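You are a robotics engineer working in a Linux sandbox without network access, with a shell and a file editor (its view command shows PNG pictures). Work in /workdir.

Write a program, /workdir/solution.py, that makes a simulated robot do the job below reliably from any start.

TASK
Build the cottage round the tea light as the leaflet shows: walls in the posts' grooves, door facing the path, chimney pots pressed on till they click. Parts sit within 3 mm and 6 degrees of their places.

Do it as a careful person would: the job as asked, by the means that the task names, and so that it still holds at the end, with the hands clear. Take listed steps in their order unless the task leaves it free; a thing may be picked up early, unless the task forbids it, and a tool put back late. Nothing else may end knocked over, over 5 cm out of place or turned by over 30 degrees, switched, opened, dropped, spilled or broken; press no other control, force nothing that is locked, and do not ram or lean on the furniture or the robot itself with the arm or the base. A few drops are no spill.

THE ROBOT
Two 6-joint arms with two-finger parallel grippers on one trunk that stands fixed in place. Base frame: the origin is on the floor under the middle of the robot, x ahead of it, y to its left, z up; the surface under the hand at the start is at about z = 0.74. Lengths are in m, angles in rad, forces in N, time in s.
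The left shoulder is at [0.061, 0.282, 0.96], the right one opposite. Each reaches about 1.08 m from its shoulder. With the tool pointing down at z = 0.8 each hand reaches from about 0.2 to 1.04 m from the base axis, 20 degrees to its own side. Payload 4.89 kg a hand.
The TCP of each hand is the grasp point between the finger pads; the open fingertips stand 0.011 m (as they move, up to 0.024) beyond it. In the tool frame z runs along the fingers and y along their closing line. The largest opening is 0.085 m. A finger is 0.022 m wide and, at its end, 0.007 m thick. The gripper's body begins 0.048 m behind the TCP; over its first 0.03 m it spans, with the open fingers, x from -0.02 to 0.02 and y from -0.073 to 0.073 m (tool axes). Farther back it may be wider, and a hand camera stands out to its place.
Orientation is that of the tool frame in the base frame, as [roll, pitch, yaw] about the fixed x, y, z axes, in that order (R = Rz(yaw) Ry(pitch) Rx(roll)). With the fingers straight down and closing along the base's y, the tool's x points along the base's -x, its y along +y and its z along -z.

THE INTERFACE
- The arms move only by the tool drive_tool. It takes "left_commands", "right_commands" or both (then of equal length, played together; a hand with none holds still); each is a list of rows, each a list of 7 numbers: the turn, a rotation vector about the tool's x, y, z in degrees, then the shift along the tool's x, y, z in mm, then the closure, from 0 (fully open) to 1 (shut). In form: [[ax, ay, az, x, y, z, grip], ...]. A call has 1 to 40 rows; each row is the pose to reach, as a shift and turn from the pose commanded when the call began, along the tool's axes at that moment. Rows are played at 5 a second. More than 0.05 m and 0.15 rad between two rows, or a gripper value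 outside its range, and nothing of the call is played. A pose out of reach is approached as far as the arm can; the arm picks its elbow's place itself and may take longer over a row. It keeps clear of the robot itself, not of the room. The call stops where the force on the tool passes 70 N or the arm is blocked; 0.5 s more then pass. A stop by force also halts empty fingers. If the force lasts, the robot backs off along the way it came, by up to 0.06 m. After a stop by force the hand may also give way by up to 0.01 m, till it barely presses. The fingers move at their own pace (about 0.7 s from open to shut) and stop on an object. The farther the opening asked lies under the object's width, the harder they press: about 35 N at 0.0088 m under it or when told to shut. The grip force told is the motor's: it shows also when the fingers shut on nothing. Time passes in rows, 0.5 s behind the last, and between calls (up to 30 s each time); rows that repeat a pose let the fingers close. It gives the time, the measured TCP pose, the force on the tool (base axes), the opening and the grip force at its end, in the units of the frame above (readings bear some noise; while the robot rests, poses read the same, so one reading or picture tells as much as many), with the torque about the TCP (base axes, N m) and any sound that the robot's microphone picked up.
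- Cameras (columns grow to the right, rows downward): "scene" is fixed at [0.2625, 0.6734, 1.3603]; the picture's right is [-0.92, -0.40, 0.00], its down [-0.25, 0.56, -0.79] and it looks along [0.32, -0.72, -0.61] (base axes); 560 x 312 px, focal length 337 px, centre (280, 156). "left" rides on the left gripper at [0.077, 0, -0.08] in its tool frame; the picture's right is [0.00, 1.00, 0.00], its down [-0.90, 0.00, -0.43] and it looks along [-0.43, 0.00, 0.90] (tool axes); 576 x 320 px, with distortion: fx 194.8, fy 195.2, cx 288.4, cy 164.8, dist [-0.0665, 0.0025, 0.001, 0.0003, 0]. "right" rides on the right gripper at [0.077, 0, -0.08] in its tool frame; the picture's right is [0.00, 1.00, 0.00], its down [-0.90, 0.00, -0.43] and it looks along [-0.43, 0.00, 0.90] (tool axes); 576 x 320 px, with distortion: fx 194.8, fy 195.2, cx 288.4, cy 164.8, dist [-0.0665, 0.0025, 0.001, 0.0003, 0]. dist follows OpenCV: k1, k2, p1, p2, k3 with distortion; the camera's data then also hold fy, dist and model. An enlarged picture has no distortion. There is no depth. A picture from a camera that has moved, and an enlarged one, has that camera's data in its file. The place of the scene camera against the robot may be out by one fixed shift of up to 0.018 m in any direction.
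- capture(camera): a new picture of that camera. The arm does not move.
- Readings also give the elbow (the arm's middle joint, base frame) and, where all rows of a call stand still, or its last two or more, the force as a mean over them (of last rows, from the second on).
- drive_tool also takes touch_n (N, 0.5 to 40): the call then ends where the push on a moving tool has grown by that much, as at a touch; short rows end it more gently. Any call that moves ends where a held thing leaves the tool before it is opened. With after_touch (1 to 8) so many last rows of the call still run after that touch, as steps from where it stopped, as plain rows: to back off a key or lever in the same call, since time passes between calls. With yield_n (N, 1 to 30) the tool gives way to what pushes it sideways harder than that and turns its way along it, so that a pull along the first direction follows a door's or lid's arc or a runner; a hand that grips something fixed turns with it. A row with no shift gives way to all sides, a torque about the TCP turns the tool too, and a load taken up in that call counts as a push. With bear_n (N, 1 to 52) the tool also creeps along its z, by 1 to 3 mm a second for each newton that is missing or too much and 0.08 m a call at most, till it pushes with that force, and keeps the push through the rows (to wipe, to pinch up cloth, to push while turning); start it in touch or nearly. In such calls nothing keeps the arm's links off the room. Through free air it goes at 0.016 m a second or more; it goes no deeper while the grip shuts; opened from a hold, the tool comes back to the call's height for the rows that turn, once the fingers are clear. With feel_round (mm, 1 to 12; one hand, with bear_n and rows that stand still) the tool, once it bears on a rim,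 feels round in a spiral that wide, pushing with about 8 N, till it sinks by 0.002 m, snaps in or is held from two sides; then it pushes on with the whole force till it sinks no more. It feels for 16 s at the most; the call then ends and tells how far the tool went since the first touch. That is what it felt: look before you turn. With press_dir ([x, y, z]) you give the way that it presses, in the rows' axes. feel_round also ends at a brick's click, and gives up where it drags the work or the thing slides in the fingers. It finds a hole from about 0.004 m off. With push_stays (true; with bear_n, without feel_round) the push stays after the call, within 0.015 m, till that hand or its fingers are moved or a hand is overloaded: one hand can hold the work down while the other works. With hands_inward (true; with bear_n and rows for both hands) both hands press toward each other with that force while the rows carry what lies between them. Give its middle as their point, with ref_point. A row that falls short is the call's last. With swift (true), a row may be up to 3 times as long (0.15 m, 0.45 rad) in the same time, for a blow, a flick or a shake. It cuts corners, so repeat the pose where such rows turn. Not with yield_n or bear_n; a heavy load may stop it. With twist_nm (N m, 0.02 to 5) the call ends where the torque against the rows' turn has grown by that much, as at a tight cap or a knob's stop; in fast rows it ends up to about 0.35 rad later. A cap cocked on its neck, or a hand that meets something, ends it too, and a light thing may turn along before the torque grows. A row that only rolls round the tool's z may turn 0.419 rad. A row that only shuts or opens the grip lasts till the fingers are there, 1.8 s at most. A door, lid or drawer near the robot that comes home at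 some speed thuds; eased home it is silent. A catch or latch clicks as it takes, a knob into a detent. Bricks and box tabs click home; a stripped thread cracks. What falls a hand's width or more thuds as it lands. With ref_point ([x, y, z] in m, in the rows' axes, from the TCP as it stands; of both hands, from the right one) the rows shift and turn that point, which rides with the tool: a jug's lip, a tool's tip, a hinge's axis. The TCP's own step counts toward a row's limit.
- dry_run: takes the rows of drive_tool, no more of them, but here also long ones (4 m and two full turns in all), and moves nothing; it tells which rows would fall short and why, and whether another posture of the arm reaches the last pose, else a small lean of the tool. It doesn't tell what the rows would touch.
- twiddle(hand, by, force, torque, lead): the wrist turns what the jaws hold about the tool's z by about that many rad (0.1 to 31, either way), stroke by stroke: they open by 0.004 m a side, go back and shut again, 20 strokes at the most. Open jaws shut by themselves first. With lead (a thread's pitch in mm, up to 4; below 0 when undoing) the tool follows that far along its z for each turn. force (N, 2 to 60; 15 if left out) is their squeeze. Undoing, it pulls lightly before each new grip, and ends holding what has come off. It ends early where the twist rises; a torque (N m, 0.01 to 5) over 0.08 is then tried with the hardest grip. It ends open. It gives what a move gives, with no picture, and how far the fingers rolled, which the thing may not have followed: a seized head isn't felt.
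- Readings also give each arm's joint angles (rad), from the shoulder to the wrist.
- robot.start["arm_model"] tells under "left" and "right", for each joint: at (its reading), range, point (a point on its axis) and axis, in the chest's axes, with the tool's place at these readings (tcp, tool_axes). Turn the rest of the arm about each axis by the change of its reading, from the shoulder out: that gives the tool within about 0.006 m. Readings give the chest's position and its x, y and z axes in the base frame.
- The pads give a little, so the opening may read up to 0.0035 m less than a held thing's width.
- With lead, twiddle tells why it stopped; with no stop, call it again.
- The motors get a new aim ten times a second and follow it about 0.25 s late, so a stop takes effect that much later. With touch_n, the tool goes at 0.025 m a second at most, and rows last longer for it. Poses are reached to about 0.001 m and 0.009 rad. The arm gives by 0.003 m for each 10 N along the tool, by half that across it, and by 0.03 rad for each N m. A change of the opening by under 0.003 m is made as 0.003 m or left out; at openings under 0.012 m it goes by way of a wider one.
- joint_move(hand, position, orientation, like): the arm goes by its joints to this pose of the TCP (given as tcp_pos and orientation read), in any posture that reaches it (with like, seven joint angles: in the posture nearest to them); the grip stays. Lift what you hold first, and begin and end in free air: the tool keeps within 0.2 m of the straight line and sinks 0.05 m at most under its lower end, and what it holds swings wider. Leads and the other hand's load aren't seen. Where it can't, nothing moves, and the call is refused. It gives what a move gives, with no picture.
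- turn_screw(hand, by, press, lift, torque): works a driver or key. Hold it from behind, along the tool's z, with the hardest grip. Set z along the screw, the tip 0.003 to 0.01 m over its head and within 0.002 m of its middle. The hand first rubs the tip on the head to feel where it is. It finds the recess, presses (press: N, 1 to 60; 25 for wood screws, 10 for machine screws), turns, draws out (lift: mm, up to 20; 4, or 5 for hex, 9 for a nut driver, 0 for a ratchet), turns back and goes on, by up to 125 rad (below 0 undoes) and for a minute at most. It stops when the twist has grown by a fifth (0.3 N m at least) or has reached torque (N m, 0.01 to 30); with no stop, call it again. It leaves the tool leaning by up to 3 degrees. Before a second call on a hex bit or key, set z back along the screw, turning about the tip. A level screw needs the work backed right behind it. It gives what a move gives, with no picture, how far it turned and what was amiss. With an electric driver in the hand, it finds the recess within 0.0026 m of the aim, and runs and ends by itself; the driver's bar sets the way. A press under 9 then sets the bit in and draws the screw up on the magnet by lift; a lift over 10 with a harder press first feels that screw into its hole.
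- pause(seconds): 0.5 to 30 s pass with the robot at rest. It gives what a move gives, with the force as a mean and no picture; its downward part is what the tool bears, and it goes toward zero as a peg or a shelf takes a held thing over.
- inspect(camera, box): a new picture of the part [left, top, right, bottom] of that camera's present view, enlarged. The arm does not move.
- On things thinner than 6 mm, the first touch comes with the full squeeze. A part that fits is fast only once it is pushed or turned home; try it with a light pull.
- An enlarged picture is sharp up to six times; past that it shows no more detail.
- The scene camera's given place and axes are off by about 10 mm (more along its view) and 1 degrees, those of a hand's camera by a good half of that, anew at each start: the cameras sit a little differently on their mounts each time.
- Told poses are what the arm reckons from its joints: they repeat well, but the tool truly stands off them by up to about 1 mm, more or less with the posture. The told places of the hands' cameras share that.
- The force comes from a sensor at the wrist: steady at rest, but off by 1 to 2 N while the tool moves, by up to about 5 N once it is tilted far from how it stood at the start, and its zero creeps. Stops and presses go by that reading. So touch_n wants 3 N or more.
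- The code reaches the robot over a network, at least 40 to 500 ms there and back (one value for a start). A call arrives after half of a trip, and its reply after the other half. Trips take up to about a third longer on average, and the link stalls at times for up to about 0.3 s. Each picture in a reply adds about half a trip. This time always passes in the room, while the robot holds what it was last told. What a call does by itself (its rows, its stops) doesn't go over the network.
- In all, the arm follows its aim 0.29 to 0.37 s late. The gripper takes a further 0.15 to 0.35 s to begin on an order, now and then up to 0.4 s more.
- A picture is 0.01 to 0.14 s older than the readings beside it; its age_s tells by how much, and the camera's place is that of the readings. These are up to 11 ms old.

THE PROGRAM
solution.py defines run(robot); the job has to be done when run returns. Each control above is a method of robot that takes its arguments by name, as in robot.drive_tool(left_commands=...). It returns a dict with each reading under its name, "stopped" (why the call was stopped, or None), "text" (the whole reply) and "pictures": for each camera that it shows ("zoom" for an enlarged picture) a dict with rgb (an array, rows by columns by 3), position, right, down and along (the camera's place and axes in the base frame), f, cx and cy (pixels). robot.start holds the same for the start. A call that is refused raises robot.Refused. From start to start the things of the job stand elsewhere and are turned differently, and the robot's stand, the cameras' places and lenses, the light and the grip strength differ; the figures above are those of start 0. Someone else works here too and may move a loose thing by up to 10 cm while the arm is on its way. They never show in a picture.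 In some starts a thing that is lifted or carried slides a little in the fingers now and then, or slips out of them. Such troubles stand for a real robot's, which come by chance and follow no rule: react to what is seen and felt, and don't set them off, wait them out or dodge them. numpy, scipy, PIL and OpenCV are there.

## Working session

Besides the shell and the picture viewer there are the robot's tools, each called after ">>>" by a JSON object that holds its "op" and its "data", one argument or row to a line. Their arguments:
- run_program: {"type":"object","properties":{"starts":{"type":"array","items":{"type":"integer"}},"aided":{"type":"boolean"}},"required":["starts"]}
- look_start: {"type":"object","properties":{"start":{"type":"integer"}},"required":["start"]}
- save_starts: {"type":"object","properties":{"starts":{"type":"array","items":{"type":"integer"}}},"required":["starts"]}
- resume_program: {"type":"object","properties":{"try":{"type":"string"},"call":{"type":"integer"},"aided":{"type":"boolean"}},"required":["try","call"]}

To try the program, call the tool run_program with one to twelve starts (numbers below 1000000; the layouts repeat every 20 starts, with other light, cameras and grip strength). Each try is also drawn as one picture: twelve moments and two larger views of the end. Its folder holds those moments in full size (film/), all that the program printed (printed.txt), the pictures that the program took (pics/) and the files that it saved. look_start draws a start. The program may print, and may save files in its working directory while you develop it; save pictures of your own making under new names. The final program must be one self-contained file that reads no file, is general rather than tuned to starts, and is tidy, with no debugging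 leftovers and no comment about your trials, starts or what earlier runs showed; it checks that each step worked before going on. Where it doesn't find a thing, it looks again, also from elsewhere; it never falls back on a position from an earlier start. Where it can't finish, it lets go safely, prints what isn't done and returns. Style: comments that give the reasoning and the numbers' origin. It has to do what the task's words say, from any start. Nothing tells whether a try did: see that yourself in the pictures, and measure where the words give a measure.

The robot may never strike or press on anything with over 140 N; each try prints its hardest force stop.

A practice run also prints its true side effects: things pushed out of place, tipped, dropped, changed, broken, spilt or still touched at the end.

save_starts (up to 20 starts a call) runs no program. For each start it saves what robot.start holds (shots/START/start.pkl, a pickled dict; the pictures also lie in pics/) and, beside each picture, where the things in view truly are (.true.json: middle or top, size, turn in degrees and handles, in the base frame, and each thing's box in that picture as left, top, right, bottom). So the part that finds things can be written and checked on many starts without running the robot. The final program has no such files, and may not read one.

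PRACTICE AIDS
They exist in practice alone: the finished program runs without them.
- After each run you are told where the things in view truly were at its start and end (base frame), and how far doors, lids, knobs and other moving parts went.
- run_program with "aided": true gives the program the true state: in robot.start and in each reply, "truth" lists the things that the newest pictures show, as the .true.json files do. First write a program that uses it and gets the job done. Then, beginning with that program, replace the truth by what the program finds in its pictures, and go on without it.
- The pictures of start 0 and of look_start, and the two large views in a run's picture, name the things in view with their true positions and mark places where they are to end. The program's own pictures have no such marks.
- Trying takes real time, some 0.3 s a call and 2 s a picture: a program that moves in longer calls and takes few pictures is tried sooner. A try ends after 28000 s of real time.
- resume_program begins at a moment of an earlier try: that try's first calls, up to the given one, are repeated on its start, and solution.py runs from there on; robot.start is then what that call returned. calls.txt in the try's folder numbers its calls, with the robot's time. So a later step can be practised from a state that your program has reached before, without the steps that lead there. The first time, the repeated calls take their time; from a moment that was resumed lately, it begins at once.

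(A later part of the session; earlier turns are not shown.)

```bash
                arm, hand, width = ways[way]
                best = Grasp(arm, inverse(hand), width, opening, starts[i], ends[j], short,
                             cost + tight + tighter)
    return best


def free_spots(room, kind, things):
    """The places on the board that have most room round them and are easy to reach, best first."""
    ball = Shape([drum((kind.shape.radius / MM, 1), (kind.shape.radius / MM, 40))])
    spots = [np.array([*xy, BOARD_Z]) * MM for xy in SPOTS]
    rooms = [ball.clearance(pose(at=spot), things, 0.05) for spot in spots]
    return [spots[i] for i in np.argsort(-np.round(rooms, 3), kind="stable") if rooms[i] > 3 * MM]


def choose_staging(room, part, seats, later, tried=()):
    """A grasp that lays the part on a free spot, from where it can go on to a seat; or None.

    later are the things that will stand round it by then.
    """
    kind, things, best = part.kind, room.things(part), None
    near = room.nearest_arm(part.pose[:3, 3])
    spots = sorted(free_spots(room, kind, things + later), key=lambda spot: room.nearest_arm(spot) is not near)
    for spot in spots[:4]:
        for up, yaw in itertools.product(kind.ups, range(0, 360, 90)):
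            rest = turn("z", yaw) @ pose(rot_onto(up, UP))
            rest = on_ground(kind, pose(at=spot - carry(rest, kind.shape.middle)) @ rest)
            if yaw and kind.round and up[2]:
                continue
            grasp = choose_grasp(room, kind, part.pose, [rest], things, tried)
            onward = grasp and (not best or grasp.cost < best.cost) and choose_grasp(room, kind, rest, seats, later)
            if onward:
                grasp.cost += onward.cost
                best = grasp if not best or grasp.cost < best.cost else best
        if best:
            break
    return best
E
cat > src/i_job.py <<'E'


# ---------------------------------------------------------------- handling one part

def refit(views, shape, guess, spreads, others, axes, give=0.0):
    """Fits with the narrow spread, and with the wider ones too unless that fit is a very good one."""
    fits = []
    for spread in spreads:
        fits.append(fit_pose(views, shape, guess, spread, others, axes, give))
        if fits[-1].support > 0.72:
            break
    return max(fits, key=lambda result: result.support)


def pick(room, part, grasp):
    """Takes the part, after a last look from just above it."""
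    arm, kind, hand = grasp.arm, part.kind, inverse(grasp.grip)
    t = grasp.start @ hand
    height = approach_height(kind, grasp.start, t, grasp.opening)
    arm.set_gap(grasp.opening)
    room.travel(arm, pose(at=way_up(t) * height) @ t)

    view = arm.look(carry(grasp.start, kind.shape.corners))
    spin = 0.2 if kind.round and tilt(grasp.start) < 5 else 1
    seen = refit([view], kind.shape, grasp.start, [(d, d, 0.2 * d, 0.2 * d, 0.2 * d, spin * d) for d in (1.5, 3.5)],
                 room.things(part), level_axes(grasp.start, kind.shape))
    note("last look", kind.name, seen.x, seen.support)
    if seen.support < SURE - 0.07:
        raise Gone(f"the {kind.name} has moved")
    t = seen.pose @ hand
    arm.drive([arm.corrected(pose(at=way_up(t) * height) @ t)] * 2)
    if grasp.opening - grasp.width < 8 * MM:
        arm.settle(pose(at=way_up(t) * height) @ t, np.array([0, 0, finger_tip(grasp.opening)]))
    if arm.slide(t[:3, 3] - arm.tool[:3, 3], 5 * MM, touch_n=5):
        short = arm.tool[2, 3] - t[2, 3]
        note("touched", short, arm.force)
        arm.slide(way_up(t) * (height if short > 3 * MM else 1 * MM), 10 * MM)
        if short > 3 * MM:
            raise Gone(f"the fingers met something on their way down to the {kind.name}")

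    arm.set_gap(0.0)
    note("gripped", arm.gap, grasp.width, (inverse(t) @ arm.tool)[:3, 3], arm.force)
    if not max(grasp.width - 4 * MM, 2 * MM) < arm.gap < grasp.width + 2 * MM:
        arm.set_gap(grasp.opening)
        arm.slide(way_up(t) * height, 10 * MM)
        raise Gone(f"the fingers did not close on the {kind.name} as they should")
    arm.held, part.pose = (part, inverse(arm.tool) @ seen.pose), None
    arm.slide(UP * 25 * MM, 5 * MM)


def sight(room, arm, points, landmarks, others):
    """Pictures of the points from the working hand and from the idle one, both set on the landmarks."""
    views = [arm.look(points), arm.twin.look(points, 20 * MM)]
    for view in views:
        support = anchor(view, landmarks, others)
        note("anchor", view.mend[:3, 3], support)
    return views


def measure_grip(room, grasp, landmarks):
    """Finds how the part lies in the hand, as against the landmarks round its place; False if it can't."""
    arm = grasp.arm
    part, grip = arm.held
    shape = part.kind.shape
    points = np.vstack([carry(arm.tool @ grip, shape.corners), grasp.seat[:3, 3] + UP * part.kind.entry])
    views = sight(room, arm, points, landmarks, room.things() + [(shape, arm.tool @ grip)])
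    tool = views[0].tool
    # The pads fix the part across the closing line; along them it can slide and swing.
    seen = refit(views, shape, tool @ grip, [(d, 1.2, d, 0.7, 1.5 * d, 0.7) for d in (1.5, 4, 8)], room.things(),
                 tool @ shift(z=finger_tip(grasp.width) - 8 * MM), give=0.25)
    note("in hand", seen.x[:3], np.degrees(seen.x[3:6]), seen.support, seen.error[:3])
    if seen.support > SURE - 0.07:
        arm.held = (part, inverse(arm.tool) @ seen.pose)
    return seen.support > SURE - 0.07


# Where a part is tried, one after the other: along and across its seat (mm). Sockets and grooves
# have about 0.6 mm of play to each side.
TAPS = [(0, 0), (0, 0), (0, 0.8), (0, -0.8), (0.9, 0), (-0.9, 0), (0, 0), (0, 1.6), (0, -1.6)]


def push_home(room, grasp, landmarks):
    """Lines the held part up over its seat and slides it in, by feel."""
    arm, seat = grasp.arm, grasp.seat
    kind = arm.held[0].kind
    foot = np.array([0, 0, kind.shape.corners[:, 2].min()])
    clear = kind.entry + HOVER

    def height():
        return (arm.tool @ arm.held[1])[2, 3] - seat[2, 3]

    def sink(to, step, touch_n):
        stopped = height() - to > 0.5 * MM and arm.slide(-UP * (height() - to), step, touch_n=touch_n)
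        note("sink", to, height(), arm.force, arm.reply[arm.side + "_wrist_torque"], stopped)
        return not stopped

    room.travel(arm, lifted(seat, clear) @ inverse(arm.held[1]))
    for along, across in TAPS:
        if not measure_grip(room, grasp, landmarks):
            # Another stretch of background often helps.
            arm.slide(UP * 12 * MM, 6 * MM)
            if not measure_grip(room, grasp, landmarks):
                raise Trouble(f"the {kind.name} can't be made out in the hand")
        grip = arm.held[1]
        target = seat @ shift(along * MM, across * MM, kind.entry + 3 * MM) @ inverse(grip)
        if angle_between(target[:3, 2], arm.tool[:3, 2]) > 4:
            # It has swung in the fingers: right it up here, and measure again.
            room.go(arm, lifted(target, HOVER))
            continue
        arm.settle(target, carry(grip, foot))
        note("lined up", carry(inverse(seat) @ arm.tool @ grip, foot), np.degrees(vector_of(inverse(seat) @ arm.tool @ grip)))
        # A gentle first touch, a quicker slide, and a gentle end on the seat.
        if sink(kind.entry - 4 * MM, 1 * MM, 3 if kind in WALLS else 5):
            if sink(max(4 * MM, grasp.short), 5 * MM, 8) and not grasp.short:
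                sink(-3 * MM, 1 * MM, 5)
        # A pot stops 2 mm short, where its catch begins.
        if height() < grasp.short + (4.5 if kind is CHIMNEY_POT else 2.5) * MM:
            return
        arm.slide(UP * (clear - height()), 5 * MM)
    raise Trouble(f"the {kind.name} does not go into its place")


def let_go(arm):
    part, grip = arm.held
    part.pose, arm.held = arm.tool @ grip, None
    part.last = carry(part.pose, part.kind.shape.middle)
    arm.set_gap(min(arm.gap + LET_GO, WIDEST))
    arm.slide(way_up(arm.tool) * RETREAT, 10 * MM)


def set_down(room, arm, rest):
    """Lowers the held part at rest till it touches, and lets go. It has to be found anew."""
    part, grip = arm.held
    room.travel(arm, lifted(rest, 1.5 * HOVER) @ inverse(grip))
    arm.slide(-UP * 2.5 * HOVER, 3 * MM, touch_n=3.5)
    let_go(arm)
    room.rest(arm)
    part.pose = None


def put_away(room, arm):
    """Frees a hand: sets the part down on a free spot, or failing that straight below."""
    part, grip = arm.held
    kind, t = part.kind, arm.tool @ grip
    middle = carry(t, kind.shape.middle)
    for spot in sorted(free_spots(room, kind, room.things())[:6], key=lambda spot: np.linalg.norm(spot - middle)):
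        rest = pose(at=spot - middle) @ t
        rest = lifted(rest, spot[2] - carry(rest, kind.shape.corners)[:, 2].min())
        if room.leeway(arm, rest @ inverse(grip), arm.gap, room.things(), SNUG) >= SNUG:
            if room.route(arm, lifted(rest, 1.5 * HOVER) @ inverse(grip), 7 * MM):
                return set_down(room, arm, rest)
    arm.slide(-UP * (middle[2] - TABLE_Z * MM), 5 * MM, touch_n=3.5)
    let_go(arm)
    part.pose = None


def press_on(room, arm, part):
    """Presses a pot that stands on its stud home with the shut fingertips; True if it clicks.

    The catch takes some 20 N, which is about what the pads' grip on the pot can pass on.
    """
    top, clicks = carry(part.pose, (0, 0, POT_HIGH * MM)), arm.clicks
    arm.set_gap(0.0)
    down = arm.within_reach(pose(arm.aim[:3, :3], top + UP * 0.05), top)
    over = pose(at=top + UP * 9 * MM - lowest_point(down, 0.0)) @ down
    room.travel(arm, over)
    arm.drive([arm.corrected(over)] * 2)
    for force in (32, 45):
        arm.slide(-UP * 12 * MM, 2 * MM, touch_n=5)
        note("on pot", lowest_point(arm.tool, 0.0) - top, arm.force)
        # The arm gives about 2 N for each millimetre.
        while arm.clicks == clicks and arm.force[2] < force and lowest_point(arm.tool, 0.0)[2] > top[2] - 4 * MM:
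            if arm.slide(-UP * 4 * MM, 1 * MM):
                break
            note("press", lowest_point(arm.tool, 0.0) - top, arm.force, arm.reply.get("heard"))
        arm.slide(UP * (over[2, 3] - arm.aim[2, 3]), 5 * MM)
        if arm.clicks > clicks:
            break
    arm.slide(UP * 25 * MM, 10 * MM)
    arm.set_gap(WIDEST / 2)
    return arm.clicks > clicks


def confirm(room, arm, part, seat, landmarks):
    """Looks whether the part sits as it should, now that the fingers are off it."""
    shape = part.kind.shape
    part.pose = seat
    views = sight(room, arm, carry(seat, shape.corners), landmarks, room.things())
    seen = refit(views, shape, seat, [(d, d, 1.5 * d, d, d, 0 if part.kind.round else 2) for d in (1, 2)],
                 room.things(part), seat, give=0.3)
    note("sits", part.kind.name, seen.x[:3], np.degrees(seen.x[3:6]), seen.support)
    # The task allows 3 mm and 6 degrees; the rest is left for the error of this look.
    if (seen.support < SURE - 0.1 or np.linalg.norm(seen.x[:3]) > 2.6 * MM
            or np.linalg.norm(seen.x[3:6]) > np.radians(4.5)):
        raise Gone(f"the {part.kind.name} does not seem to sit in its place")
    part.pose = seat @ pose(rot_of([0, 0, seen.x[5]]), (*seen.x[:2], 0))


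def in_place(kind, t, seat):
    """Whether a part at t has been let go, or has fallen, into its seat. A pot may be yet to press."""
    off = carry(t, kind.shape.middle) - carry(seat, kind.shape.middle)
    turns = [np.linalg.norm(vector_of(inverse(t) @ seat @ turn("z", spin))) for spin in kind.spins]
    return (np.linalg.norm(off) < (4.5 if kind is CHIMNEY_POT else 2.6) * MM
            and (tilt(t) if kind.round else np.degrees(min(turns))) < 4.5)


def find(room, part):
    if part.pose is None and not search(room, [part]):
        raise Trouble(f"the {part.kind.name} is nowhere to be seen")
    part.last = carry(part.pose, part.kind.shape.middle)


def stage(room, part, seats, later, tried=()):
    """Moves a part to a free spot from where it can be taken to its seat; False if there's no way."""
    grasp = choose_staging(room, part, seats, later, tried)
    if grasp:
        note("stage", part.kind.name, grasp.arm.side, grasp.cost, grasp.opening, grasp.seat)
        pick(room, part, grasp)
        set_down(room, grasp.arm, grasp.seat)
    return bool(grasp)


def make_way(room, part, seat, landmarks, tried):
    """For a part that can't go straight to its seat: grips it anew, or clears what is in the way."""
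    kind, things = part.kind, room.things(part)
    if kind is CORNER_POST:
        # The socket is square, so the post can wait in it with its grooves turned the wrong way.
        grasp = choose_grasp(room, kind, part.pose, [seat @ turn("z", a) for a in SQUARE], things, tried)
        if grasp:
            return carry_out(room, part, grasp, landmarks)
    if stage(room, part, [seat], things, tried):
        return None
    loose = [p for p in room.parts if p.kind.round and not p.seated and p is not part and p.pose is not None]
    for other in sorted(loose, key=lambda p: np.linalg.norm(p.pose[:3, 3] - part.last))[:2]:
        if np.linalg.norm(other.pose[:3, 3] - part.last) < 0.13 and stage(room, other, [other.pose], things):
            return find(room, other)
    raise Trouble(f"the {kind.name} lies where the hands can't take it")


def carry_out(room, part, grasp, landmarks):
    note("grasp", part.kind.name, grasp.arm.side, grasp.cost, grasp.opening, grasp.short, np.degrees(vector_of(grasp.start @ inverse(grasp.grip) @ DOWN)), np.degrees(vector_of(grasp.seat @ inverse(grasp.grip) @ DOWN)))
    pick(room, part, grasp)
    push_home(room, grasp, landmarks)
    let_go(grasp.arm)
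    if part.kind is CHIMNEY_POT:
        part.pose = grasp.seat
    else:
        confirm(room, grasp.arm, part, grasp.seat, landmarks)


def put(room, part, seat, landmarks):
    """Gets a part into its seat, finding it anew whenever it has moved or fallen."""
    kind, tried, arm = part.kind, [], None
    clicks = sum(a.clicks for a in room.arms)
    for _ in range(9):
        if part.pose is None:
            find(room, part)
        try:
            if not in_place(kind, part.pose, seat):
                find(room, part)
                grasp = choose_grasp(room, kind, part.pose, [seat], room.things(part), tried)
                if not grasp:
                    make_way(room, part, seat, landmarks, tried)
                    continue
                arm = grasp.arm
                tried.append(grasp)
                carry_out(room, part, grasp, landmarks)
            if kind is CHIMNEY_POT:
                arm = arm or room.right
                if sum(a.clicks for a in room.arms) == clicks and not press_on(room, arm, part):
                    raise Gone("the chimney pot has not clicked")
                confirm(room, arm, part, seat, landmarks)
            part.seated = True
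            return
        except Trouble as trouble:
            print(f"{trouble}; trying again")
            for hand in room.arms:
                if hand.held:
                    try:
                        put_away(room, hand)
                    except Gone as dropped:
                        print(dropped)
            if isinstance(trouble, Gone):
                part.pose = None
    raise Trouble(f"the {kind.name} could not be put in its place")


# ---------------------------------------------------------------- the job

def measure_posts(room, arm, posts):
    """Each post has a little play in its socket, and the walls' grooves have less."""
    tops = np.array([carry(post.pose, (0, 0, POST_HIGH * MM)) for post in posts])
    view = room.observe(arm, tops, 5, 0.18, but=posts, margin=22 * MM)
    anchor(view, [(POST, post.pose) for post in posts], room.things())
    for post in posts:
        seen = fit_pose([view], POST, post.pose, [0.4, 0.4, 0, 0, 0, 2], room.things(post))
        note("post", seen.pose, seen.support)
        if seen.support > SURE:
            post.pose = seen.pose


def between(a, b):
    """The seat of a wall: midway between the grooves that posts at a and b turn to each other."""
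    ends = [min(carry(p, [(6.5 * MM, 0, 0), (0, 6.5 * MM, 0)]),
                key=lambda groove: np.linalg.norm(groove - q[:3, 3])) for p, q in ((a, b), (b, a))]
    along = ends[1] - ends[0]
    return pose(at=np.mean(ends, 0)) @ turn("z", np.degrees(np.arctan2(along[1], along[0])))


# The leaflet's order: tea light; posts with their grooves inwards; plain wall at the back, window
# walls at the sides, door wall facing the path; roof; chimney pots; fir tree.
POST_SEATS = [shift(x * MM, y * MM) @ turn("z", yaw) for (x, y), yaw in zip(SOCKETS, (180, 90, -90, 0))]
WALL_POSTS = ((0, 1), (1, 3), (0, 2), (2, 3))
ROOF_SEAT = pose(at=HOUSE)
POT_SEATS = [shift(x * MM, 0, RIDGE_TOP * MM) for x in (STUD_X, -STUD_X)]  # on the roof
TREE_SEAT = shift(*np.array(TREE_SOCKET) * MM)


def clear_site(room, parts, seats):
    """Moves aside those of the last parts that the finished cottage would shut in."""
    cottage = [(ROOF, ROOF_SEAT)] + [(POST, t) for t in POST_SEATS]
    cottage += [(PLAIN, between(POST_SEATS[a], POST_SEATS[b])) for a, b in WALL_POSTS]
    for part, seat in zip(parts, seats):
        if part.pose is not None and np.linalg.norm(part.pose[:2, 3] - HOUSE[:2]) < 0.16:
            later = FIXED + cottage + [(p.kind.shape, p.pose) for p in parts if p is not part and p.pose is not None]
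            grasp = choose_grasp(room, part.kind, part.pose, [seat], later)
            if not grasp or grasp.cost > 5 + 7 * (tilt(part.pose) > 45):
                try:
                    stage(room, part, [seat], later)
                    find(room, part)
                except Gone as trouble:
                    print(trouble)
                    part.pose = None
                    search(room, [part])


def build(room):
    find_base(room)
    light, roof, tree = Part(TEA_LIGHT), Part(COTTAGE_ROOF), Part(FIR_TREE)
    pots = [Part(CHIMNEY_POT), Part(CHIMNEY_POT)]
    room.parts += [roof, light, *pots, tree]
    search(room, [part for part in room.parts if part.pose is None])
    clear_site(room, [*pots, tree], [ROOF_SEAT @ t for t in POT_SEATS] + [TREE_SEAT])
    base = [(BASE, HERE)]

    put(room, light, shift(HOUSE_X * MM), base)

    # The far posts go in first, so that no hand has to reach over the near ones.
    posts = [part for part in room.parts if part.kind is CORNER_POST][::-1]
    for post, seat in zip(posts, POST_SEATS):
        put(room, post, seat, base)

    walls = [part for part in room.parts if part.kind in WALLS]
    for wall, pair in zip(walls, WALL_POSTS):
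        measure_posts(room, room.left, posts)
        put(room, wall, between(*[posts[i].pose for i in pair]), [(POST, posts[i].pose) for i in pair])

    put(room, roof, ROOF_SEAT, base + [(POST, post.pose) for post in posts])
    for pot, seat in zip(pots, POT_SEATS[::int(np.sign(roof.pose[0, 0]))]):
        put(room, pot, roof.pose @ seat, [(ROOF, roof.pose)])
    put(room, tree, TREE_SEAT, base)


def run(robot):
    room = Room(robot)
    try:
        build(room)
        print("The cottage is built.")
    except (Trouble, robot.Refused) as trouble:
        left = ", ".join(part.kind.name for part in room.parts if not part.seated) or "all parts"
        print(f"Not finished: {trouble}. Not in place: {left}.")
    for arm in room.arms:
        try:
            if arm.held:
                put_away(room, arm)
            room.rest(arm)
        except (Trouble, robot.Refused) as trouble:
            print(f"The {arm.side} hand could not be drawn back: {trouble}.")
E
./build.sh dev
cat > t9.py <<'E'
from rp import *
off.note=lambda *a: print(*[P(x) if isinstance(x,np.ndarray) and x.shape==(4,4) else x for x in a])
views,arms,log=replayed('12_10')
places=[pose(at=np.array(p)*MM)@turn('z',90) for p in SLOTS]
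known=FIXED+[(s,t) for s,t in zip((WINDOW,DOOR,PLAIN,WINDOW),places)]
t0=time.time()
print([i for i in views if 50<i<57])
fs=read_pose(COTTAGE_ROOF,[views[i] for i in views if i<57][-2:],np.array([-0.007,0.28,0.01]),known)
for f in fs[:4]: print(P(f.pose),round(f.support,2),round(merit(f)))
print(time.time()-t0)
for run in ('12_10','12_6','12_7','12_8','11_1','11_2'):
    views,arms,log=replayed(run); vs=list(views.values())[5:7]; out=[]
    for k,t in enumerate(places):
        near=FIXED+[(PLAIN,o) for o in places if o is not t]
        out.append([round(merit(fit_pose([vs[k//2]],w.shape,t,[3,0.7,0.5,1,0,1],near))) for w in WALLS])
    print(run,out)
E
python3 t9.py
```

```text
2046 solution.py
[52, 54, 56]
<[-6.8, 280.1, -9.4] yaw 2.9 tilt 0.2> 0.9 110
<[-6.8, 280.1, -9.4] yaw 2.9 tilt 0.2> 0.9 110
<[-6.8, 280.1, -9.4] yaw 2.9 tilt 0.3> 0.9 110
<[-6.8, 280.1, -9.4] yaw 2.9 tilt 0.2> 0.9 110
2.4633376598358154
12_10 [[-13, 67, -11], [44, -6, 64], [49, -24, 26], [-7, 64, -21]]
12_6 [[-12, 71, -10], [49, -7, 69], [50, -24, 30], [-6, 59, -21]]
12_7 [[-14, 66, -16], [45, -10, 65], [48, -20, 28], [-8, 63, -21]]
12_8 [[-6, 74, -6], [46, -1, 65], [52, -12, 38], [-3, 65, -11]]
11_1 [[-11, 68, -10], [47, -6, 67], [48, -20, 27], [-8, 64, -17]]
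11_2 [[-11, 74, -8], [50, -4, 70], [52, -28, 32], [-6, 70, -18]]
```

```bash
cd /workdir && ls && cat build.sh && wc -l src/*.py solution.py
```

```text
__pycache__
build.sh
cal0.py
cal_s0_right.npy
dev.py
ed.py
ev.py
lib0.py
meas.py
mont.py
mount_s0_right.pkl
mv.py
nn.sh
off.py
pics
prog.py
rp.py
runs
shots
solution.py
src
start0
t1.py
t2.py
t3.py
t4.py
t5.py
t6.py
t7.py
t8.py
t9.py
tools.py
#!/bin/bash
# build.sh dev|final
cd /workdir
if [ "$1" = final ]; then cat src/*.py | grep -vE '^\s*note\(' > solution.py; else cat src/*.py dev.py > solution.py; fi
python3 -m py_compile solution.py && wc -l solution.py
   221 src/a_geometry.py
   124 src/b_kit.py
   348 src/c_vision.py
   197 src/d_arm.py
   228 src/e_parts.py
   176 src/f_room.py
   164 src/g_search.py
   156 src/h_grasp.py
   378 src/i_job.py
  2046 solution.py
  4038 total
```

```bash
cd /workdir && cat src/a_geometry.py src/b_kit.py
```

```text
import functools
import itertools

import cv2
import numpy as np
from scipy import ndimage
from scipy.optimize import least_squares
from scipy.sparse.csgraph import dijkstra
from scipy.spatial import ConvexHull
from scipy.spatial.transform import Rotation

MM = 0.001
UP = np.array([0.0, 0.0, 1.0])


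class Trouble(Exception):
    """A step did not work out; the text says what was seen or felt."""


class Gone(Trouble):
    """A part is not where it was thought to be."""


# ---------------------------------------------------------------- poses (4 x 4 matrices, metres)

def pose(rot=np.eye(3), at=(0, 0, 0)):
    t = np.eye(4)
    t[:3, :3], t[:3, 3] = rot, at
    return t


def shift(x=0.0, y=0.0, z=0.0):
    return pose(at=(x, y, z))


def rot_of(vector):
    return cv2.Rodrigues(np.array(vector, float))[0]


def vector_of(rot):
    return Rotation.from_matrix(rot[:3, :3]).as_rotvec()


def turn(axis, degrees):
    return pose(rot_of(np.eye(3)["xyz".index(axis)] * np.radians(degrees)))


def inverse(t):
    return pose(t[:3, :3].T, -t[:3, :3].T @ t[:3, 3])


def carry(t, points):
    return np.asarray(points) @ t[:3, :3].T + t[:3, 3]


def nudged(t, x, pivot):
    """t shifted by x[:3] and turned by the rotation vector x[3:] about the point pivot."""
    rot = rot_of(x[3:6])
    return pose(rot, pivot + x[:3] - rot @ pivot) @ t


def unit(v):
    return v / np.maximum(np.linalg.norm(v, axis=-1, keepdims=True), 1e-12)


def angle_between(a, b):
    return np.degrees(np.arccos(np.clip(unit(a) @ unit(b), -1, 1)))


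def rot_onto(a, b):
    """The shortest rotation that takes direction a to direction b."""
    axis = np.cross(a, b)
    if np.linalg.norm(axis) < 1e-9:
        axis = np.cross(a, [0.6, 0.8, 0.0])
    return rot_of(unit(axis) * np.radians(angle_between(a, b)))


def heading(t):
    return np.degrees(np.arctan2(t[1, 0], t[0, 0]))


def wrapped(degrees):
    return (degrees + 180.0) % 360.0 - 180.0


# ---------------------------------------------------------------- shapes

class Solid:
    """A convex body, as corners, bounding planes and the directions of its edges."""

    def __init__(self, corners_mm):
        self.corners = np.array(corners_mm, float) * MM
        hull = ConvexHull(self.corners)
        planes = np.unique(hull.equations.round(7), axis=0)
        self.normals, self.offsets = planes[:, :3], planes[:, 3]
        creases = np.cross(hull.equations[:, None, :3], hull.equations[hull.neighbors, :3])
        creases = unit(creases[np.linalg.norm(creases, axis=2) > 1e-3])
        self.edges = np.unique((creases * np.sign(creases @ [3.1, 1.7, 1])[:, None]).round(3), axis=0)
        self.middle = (self.corners.min(0) + self.corners.max(0)) / 2
        self.radius = np.linalg.norm(self.corners - self.middle, axis=1).max()

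    def distance(self, points):
        """Distance to the farthest plane: never more than the true one, negative inside."""
        return (points @ self.normals.T + self.offsets).max(1)

    def gap(self, other, t, enough):
        """The widest slab that fits between this body and the other one, which stands at t."""
        corners, rot = carry(t, other.corners), t[:3, :3]
        found = ((corners @ self.normals.T).min(0) + self.offsets).max()
        if found < enough:
            crossed = np.cross(self.edges[:, None], other.edges @ rot.T).reshape(-1, 3)
            axes = np.vstack([other.normals @ rot.T, unit(crossed[crossed.any(1)])])
            mine, theirs = self.corners @ axes.T, corners @ axes.T
            found = max(found, (mine.min(0) - theirs.max(0)).max(), (theirs.min(0) - mine.max(0)).max())
        return found

    def hides(self, points, eye, margin):
        """Which sight lines from eye to the points pass through the body, grown by margin."""
        start = self.normals @ eye + self.offsets - margin
        slope = (points - eye) @ self.normals.T
        slope[np.abs(slope) < 1e-12] = 1e-12
        cut = -start / slope
        enter = np.where(slope < 0, cut, 0.0).max(1)
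        leave = np.where(slope > 0, cut, 1.0).min(1)
        return np.maximum(enter, 0.0) < np.minimum(leave, 1.0)


def box(xs, ys, zs):
    return Solid(list(itertools.product(xs, ys, zs)))


def drum(*profile, at=(0, 0)):
    """A convex turned body from (radius, height) pairs in mm."""
    a = np.arange(20) * np.pi / 10
    return Solid([(at[0] + r * c, at[1] + r * s, z)
                  for r, z in profile for c, s in zip(np.cos(a), np.sin(a))])


def loop(outline, z):
    """The edges of a level polygon."""
    return [((*a, z), (*b, z)) for a, b in zip(outline, outline[1:] + outline[:1])]


def oblong(half_x, half_y, x=0.0, y=0.0):
    return [(x + i * half_x, y + j * half_y) for i, j in ((-1, -1), (1, -1), (1, 1), (-1, 1))]


def prism(outline, low, high):
    return loop(outline, low) + loop(outline, high) + [((*p, low), (*p, high)) for p in outline]


class Shape:
    """A rigid thing: convex solids for collisions and hiding, and the edges that a camera sees.

    Edges are straight lines, circles (x, y, radius, z) and the outlines of cone pieces
    (x, y, radius, z, radius, z), all in mm in the thing's own frame.
    """

    def __init__(self, solids, lines=(), circles=(), cones=()):
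        self.solids = solids
        self.lines = np.array(lines, float).reshape(-1, 2, 3) * MM
        self.circles = np.array(circles, float).reshape(-1, 4) * MM
        self.cones = np.array(cones, float).reshape(-1, 6) * MM
        self.corners = np.vstack([s.corners for s in solids])
        self.middle = (self.corners.min(0) + self.corners.max(0)) / 2
        self.radius = np.linalg.norm(self.corners - self.middle, axis=1).max()
        self.middles = np.array([s.middle for s in solids])
        self.radii = np.array([s.radius for s in solids])

    def clearance(self, t, things, enough):
        """The least gap, up to enough, between this shape at t and the (shape, pose) things."""
        for other, at in things:
            here = inverse(at) @ t
            if np.linalg.norm(carry(here, self.middle) - other.middle) > self.radius + other.radius + enough:
                continue
            middles = carry(here, self.middles)
            for solid in other.solids:
                for i in np.flatnonzero(solid.distance(middles) - self.radii < enough):
                    enough = min(enough, solid.gap(self.solids[i], here, enough))
        return enough

    def hides(self, points, eye, margin):
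        hidden = np.zeros(len(points), bool)
        rays = unit(points - eye)
        for solid in self.solids:
            near = np.linalg.norm(np.cross(rays, solid.middle - eye), axis=1) < solid.radius + margin
            if near.any():
                hidden[near] |= solid.hides(points[near], eye, margin)
        return hidden

    def edge_points(self, eye, spacing):
        """Points along the edges that show from eye, and the edges' directions there."""
        lines = list(self.lines)
        for x, y, r0, z0, r1, z1 in self.cones:
            # The outline runs where the cone's normal is square to the sight line.
            reach = np.hypot(eye[0] - x, eye[1] - y)
            cosine = (r0 + (r1 - r0) * (eye[2] - z0) / (z1 - z0)) / max(reach, 1e-9)
            for side in (-1, 1) if abs(cosine) < 1 else ():
                a = np.arctan2(eye[1] - y, eye[0] - x) + side * np.arccos(cosine)
                lines.append(np.array([(x + r * np.cos(a), y + r * np.sin(a), z)
                                       for r, z in ((r0, z0), (r1, z1))]))
        points, along = [], []
        for a, b in lines:
            n = max(1, round(np.linalg.norm(b - a) / spacing))
            points.append(a + np.outer((np.arange(n) + 0.5) / n, b - a))
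            along.append(np.tile(unit(b - a), (n, 1)))
        for x, y, r, z in self.circles:
            a = np.linspace(0, 2 * np.pi, max(8, round(2 * np.pi * r / spacing)), endpoint=False)
            points.append(np.c_[x + r * np.cos(a), y + r * np.sin(a), np.full(len(a), z)])
            along.append(np.c_[-np.sin(a), np.cos(a), np.zeros(len(a))])
        points, along = np.vstack(points), np.vstack(along)
        shown = ~self.hides(points, eye, -0.12 * MM)
        return points[shown], along[shown]


def turned(profile, circles=()):
    """A turned part from its outline, (radius, height) pairs from the foot up."""
    pieces = [(a, b) for a, b in zip(profile, profile[1:]) if b[1] > a[1]]
    return Shape([drum(a, b) for a, b in pieces],
                 circles=[(0, 0, r, z) for r, z in circles],
                 cones=[(0, 0, *a, *b) for a, b in pieces])


# ---------------------------------------------------------------- the kit and the hand
# All sizes are in mm and were measured on the parts with the hand cameras. Every part has its
# origin in the middle of the face that it rests on in the cottage, with z up.

# The base: origin in the middle of its top, the path runs out towards -x.
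BASE_HIGH = 15
BOARD_HIGH = 11
HOUSE_X = 26
SOCKETS = [(HOUSE_X + 38 * i, 46 * j) for i in (1, -1) for j in (1, -1)]
TREE_SOCKET = (-68, -46)
# The sockets' dark mouths lie 1.2 mm down, under a chamfer.
BASE = Shape([box((-91.7, 91.7), (-71.7, 71.7), (-BASE_HIGH, -1.5))],
             lines=loop(oblong(91.7, 71.7), 0) + loop(oblong(4.35, 4.35, *TREE_SOCKET), -1.2)
             + [e for x, y in SOCKETS for e in loop(oblong(5.25, 5.25, x, y), -1.2)])

# A post has grooves in its +x and +y faces and a square peg under its shoulder.
GROOVE = 2.65
POST_HIGH = 75
POST_OUTLINE = [(-9, -9), (9, -9), (9, -GROOVE), (4, -GROOVE), (4, GROOVE), (9, GROOVE), (9, 9),
                (GROOVE, 9), (GROOVE, 4), (-GROOVE, 4), (-GROOVE, 9), (-9, 9)]
POST = Shape([box(xs, ys, (0, POST_HIGH)) for xs, ys in
              (((-9, 4), (-9, 4)), ((-9, 9), (-9, -GROOVE)), ((-9, -GROOVE), (-9, 9)),
               ((GROOVE, 9), (GROOVE, 9)))] + [box((-5, 5), (-5, 5), (-11, 0))],
             lines=prism(POST_OUTLINE, 0, POST_HIGH))

WALL_HIGH = 74


def wall_shape(half, panel=None):
    """A wall runs along its x. panel is the (half width, foot, top) of its door or window."""
    lines = prism(oblong(half, 2), 0, WALL_HIGH)
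    if panel:
        x, low, high = panel
        corners = [(-x, low), (-x, high), (x, high), (x, low)]
        sides = list(zip(corners, corners[1:] + corners[:1]))[:4 if low else 3]
        lines += [((a[0], y, a[1]), (b[0], y, b[1])) for a, b in sides for y in (-2, 2)]
    return Shape([box((-half, half), (-2, 2), (0, WALL_HIGH))], lines=lines)


PLAIN, WINDOW, DOOR = wall_shape(41), wall_shape(33, (14, 18.5, 55.5)), wall_shape(41, (13, 0, 46.4))

# The roof: ridge along x. Its frame hangs 5 mm down round the posts; origin on the ceiling.
RIDGE_FOOT, RIDGE_TOP = 42.8, 57
STUD_X = 44
ROOF = Shape([box((-53.5, 53.5), (-62, 62), (-5, 5)),
              Solid([(x, s * y, z) for x in (-55.5, 55.5) for s in (-1, 1)
                     for y, z in ((64.5, 4.5), (63.5, 3), (7, RIDGE_FOOT))]),
              box((-56.5, 56.5), (-6.9, 6.9), (RIDGE_FOOT - 1, RIDGE_TOP))]
             + [drum((2.8, RIDGE_TOP), (2.8, 64.5), (1.3, 68), at=(x, 0)) for x in (-STUD_X, STUD_X)],
             lines=prism(oblong(56.5, 6.9), RIDGE_FOOT, RIDGE_TOP) + loop(oblong(53.5, 62), -5)
             + [((x, s * 6.9, RIDGE_FOOT), (x, s * 61, 6.8)) for x in (-55.5, 55.5) for s in (-1, 1)],
             circles=[(x, 0, 2.8, RIDGE_TOP) for x in (-STUD_X, STUD_X)],
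             cones=[(x, 0, 2.8, RIDGE_TOP, 2.8, 64.5) for x in (-STUD_X, STUD_X)])

POT_HIGH = 21.7
POT = turned([(8.8, 0), (8.5, 18), (9.15, 18), (9.15, POT_HIGH)],
             circles=[(8.8, 0), (3.2, 0), (9.15, 18), (9.15, POT_HIGH), (5.9, POT_HIGH)])
LIGHT = turned([(18.3, 0), (18.4, 18), (2.5, 18), (4.9, 25), (2.9, 31), (0.7, 36.3)],
               circles=[(18.3, 0), (18.4, 18)])
TREE = turned([(4, -10), (4, 0), (7.5, 0), (7.5, 8), (14, 8), (14, 20), (10, 30), (11.5, 30),
               (6, 44), (7.7, 44), (0.7, 60)], circles=[(7.5, 0), (14, 8)])


# The board holds the base, a rack of posts, slots for the walls and an empty stand. The leaflet
# leans behind it and is loose, so nothing may brush it.
BOARD_Z, TABLE_Z = -BASE_HIGH, -BASE_HIGH - BOARD_HIGH
RACK = [(x, -140, -3) for x in (-90, -32, 26, 84)]
SLOTS = [(x, 158, BOARD_Z) for x in (-110, -35, 45, 110)]
TABLE = Shape([box((-900, 900), (-1200, 1200), (-200, TABLE_Z)),
               box((-155, 155), (-380, 380), (-200, BOARD_Z))])
PLATE = Shape([box((-91.7, 91.7), (-71.7, 71.7), (BOARD_Z, 0))])
HOLDERS = Shape([drum((23, 0), (23, 6), at=(HOUSE_X, 0)),
                 box((-105, 99), (-154, -126), (BOARD_Z, -3)),
                 box((20, 40), (-335, -315), (BOARD_Z, -3))]
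                + [box((i * 68, i * 99), (j * 48, j * 79), (BOARD_Z, -3))
                   for i in (-1, 1) for j in (-1, 1)]
                + [box((x - 8, x + 8), (y - 47, y + 47), (BOARD_Z, -3)) for x, y, _ in SLOTS])
LEAFLET = Shape([Solid([(x, y, z) for y in (-210, 210)
                        for x, z in ((160, TABLE_Z), (345, 240), (350, 240), (350, TABLE_Z))])])
# Past the board's ends lie other people's things: tall ones at the back, low ones at the front.
NEIGHBOURS = Shape([box((20, 400), (-1200, -452), (TABLE_Z, 95)),
                    box((150, 400), (-1200, -500), (TABLE_Z, 250)),
                    box((-170, 20), (-1200, -505), (TABLE_Z, -10)),
                    box((-140, 80), (425, 700), (TABLE_Z, 20)),
                    box((80, 400), (400, 700), (TABLE_Z, 50))])


def finger_tip(gap):
    """How far the fingertips stand beyond the TCP: they swing on links 57 mm long."""
    return np.sqrt(0.057 ** 2 - (gap / 2 - 0.006) ** 2) - 0.0327


def lowest_point(t, gap):
    """The lowest point of the pads with the tool at t, taken midway between the two."""
    outline = hand_shape(gap).solids[1].corners * (1, 0, 1)
    points = carry(t, outline)
    return points[points[:, 2] < points[:, 2].min() + 0.01 * MM].mean(0)


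def hand_shape(gap, in_view=False):
    """The hand in the tool frame with the fingers so far apart; or just what its camera sees."""
    return _hand_shape(round(gap / MM) / 2, in_view)


@functools.cache
def _hand_shape(half, in_view):
    tip = finger_tip(2 * half * MM) / MM
    solids = [box((-21, 21), (-41, 41), (-100, -46))]
    for s in (-1, 1):
        pad = [(x * w, s * y, z) for x in (-1, 1) for y in (half, half + 7)
               for w, z in ((6.5, tip), (9.8, tip - 1.5), (11, tip - 5), (11, tip - 38))]
        links = [(x, s * y, z) for x in (-19, 19) for y, z in
                 ((half + 2, tip - 42), (half + 14, tip - 37), (half + 34, tip - 44),
                  (half + 37, tip - 54), (64 + half / 4, -95), (10, -95))]
        back = box((-8, 8), (s * (half + 7), s * (half + 14)), (tip - 42, tip - 6))
        solids += [Solid(pad), Solid(links), back]
    if not in_view:
        camera = [(x, y, z) for y in (-22, 22) for x, z in
                  ((62, -91), (82, -80), (98, -112), (80, -121), (38, -130), (38, -118))]
        solids += [drum((39, -240), (39, -94)), box((-58, -28), (-19, 19), (-129, -80)),
                   Solid(camera)]
    return Shape(solids)
```

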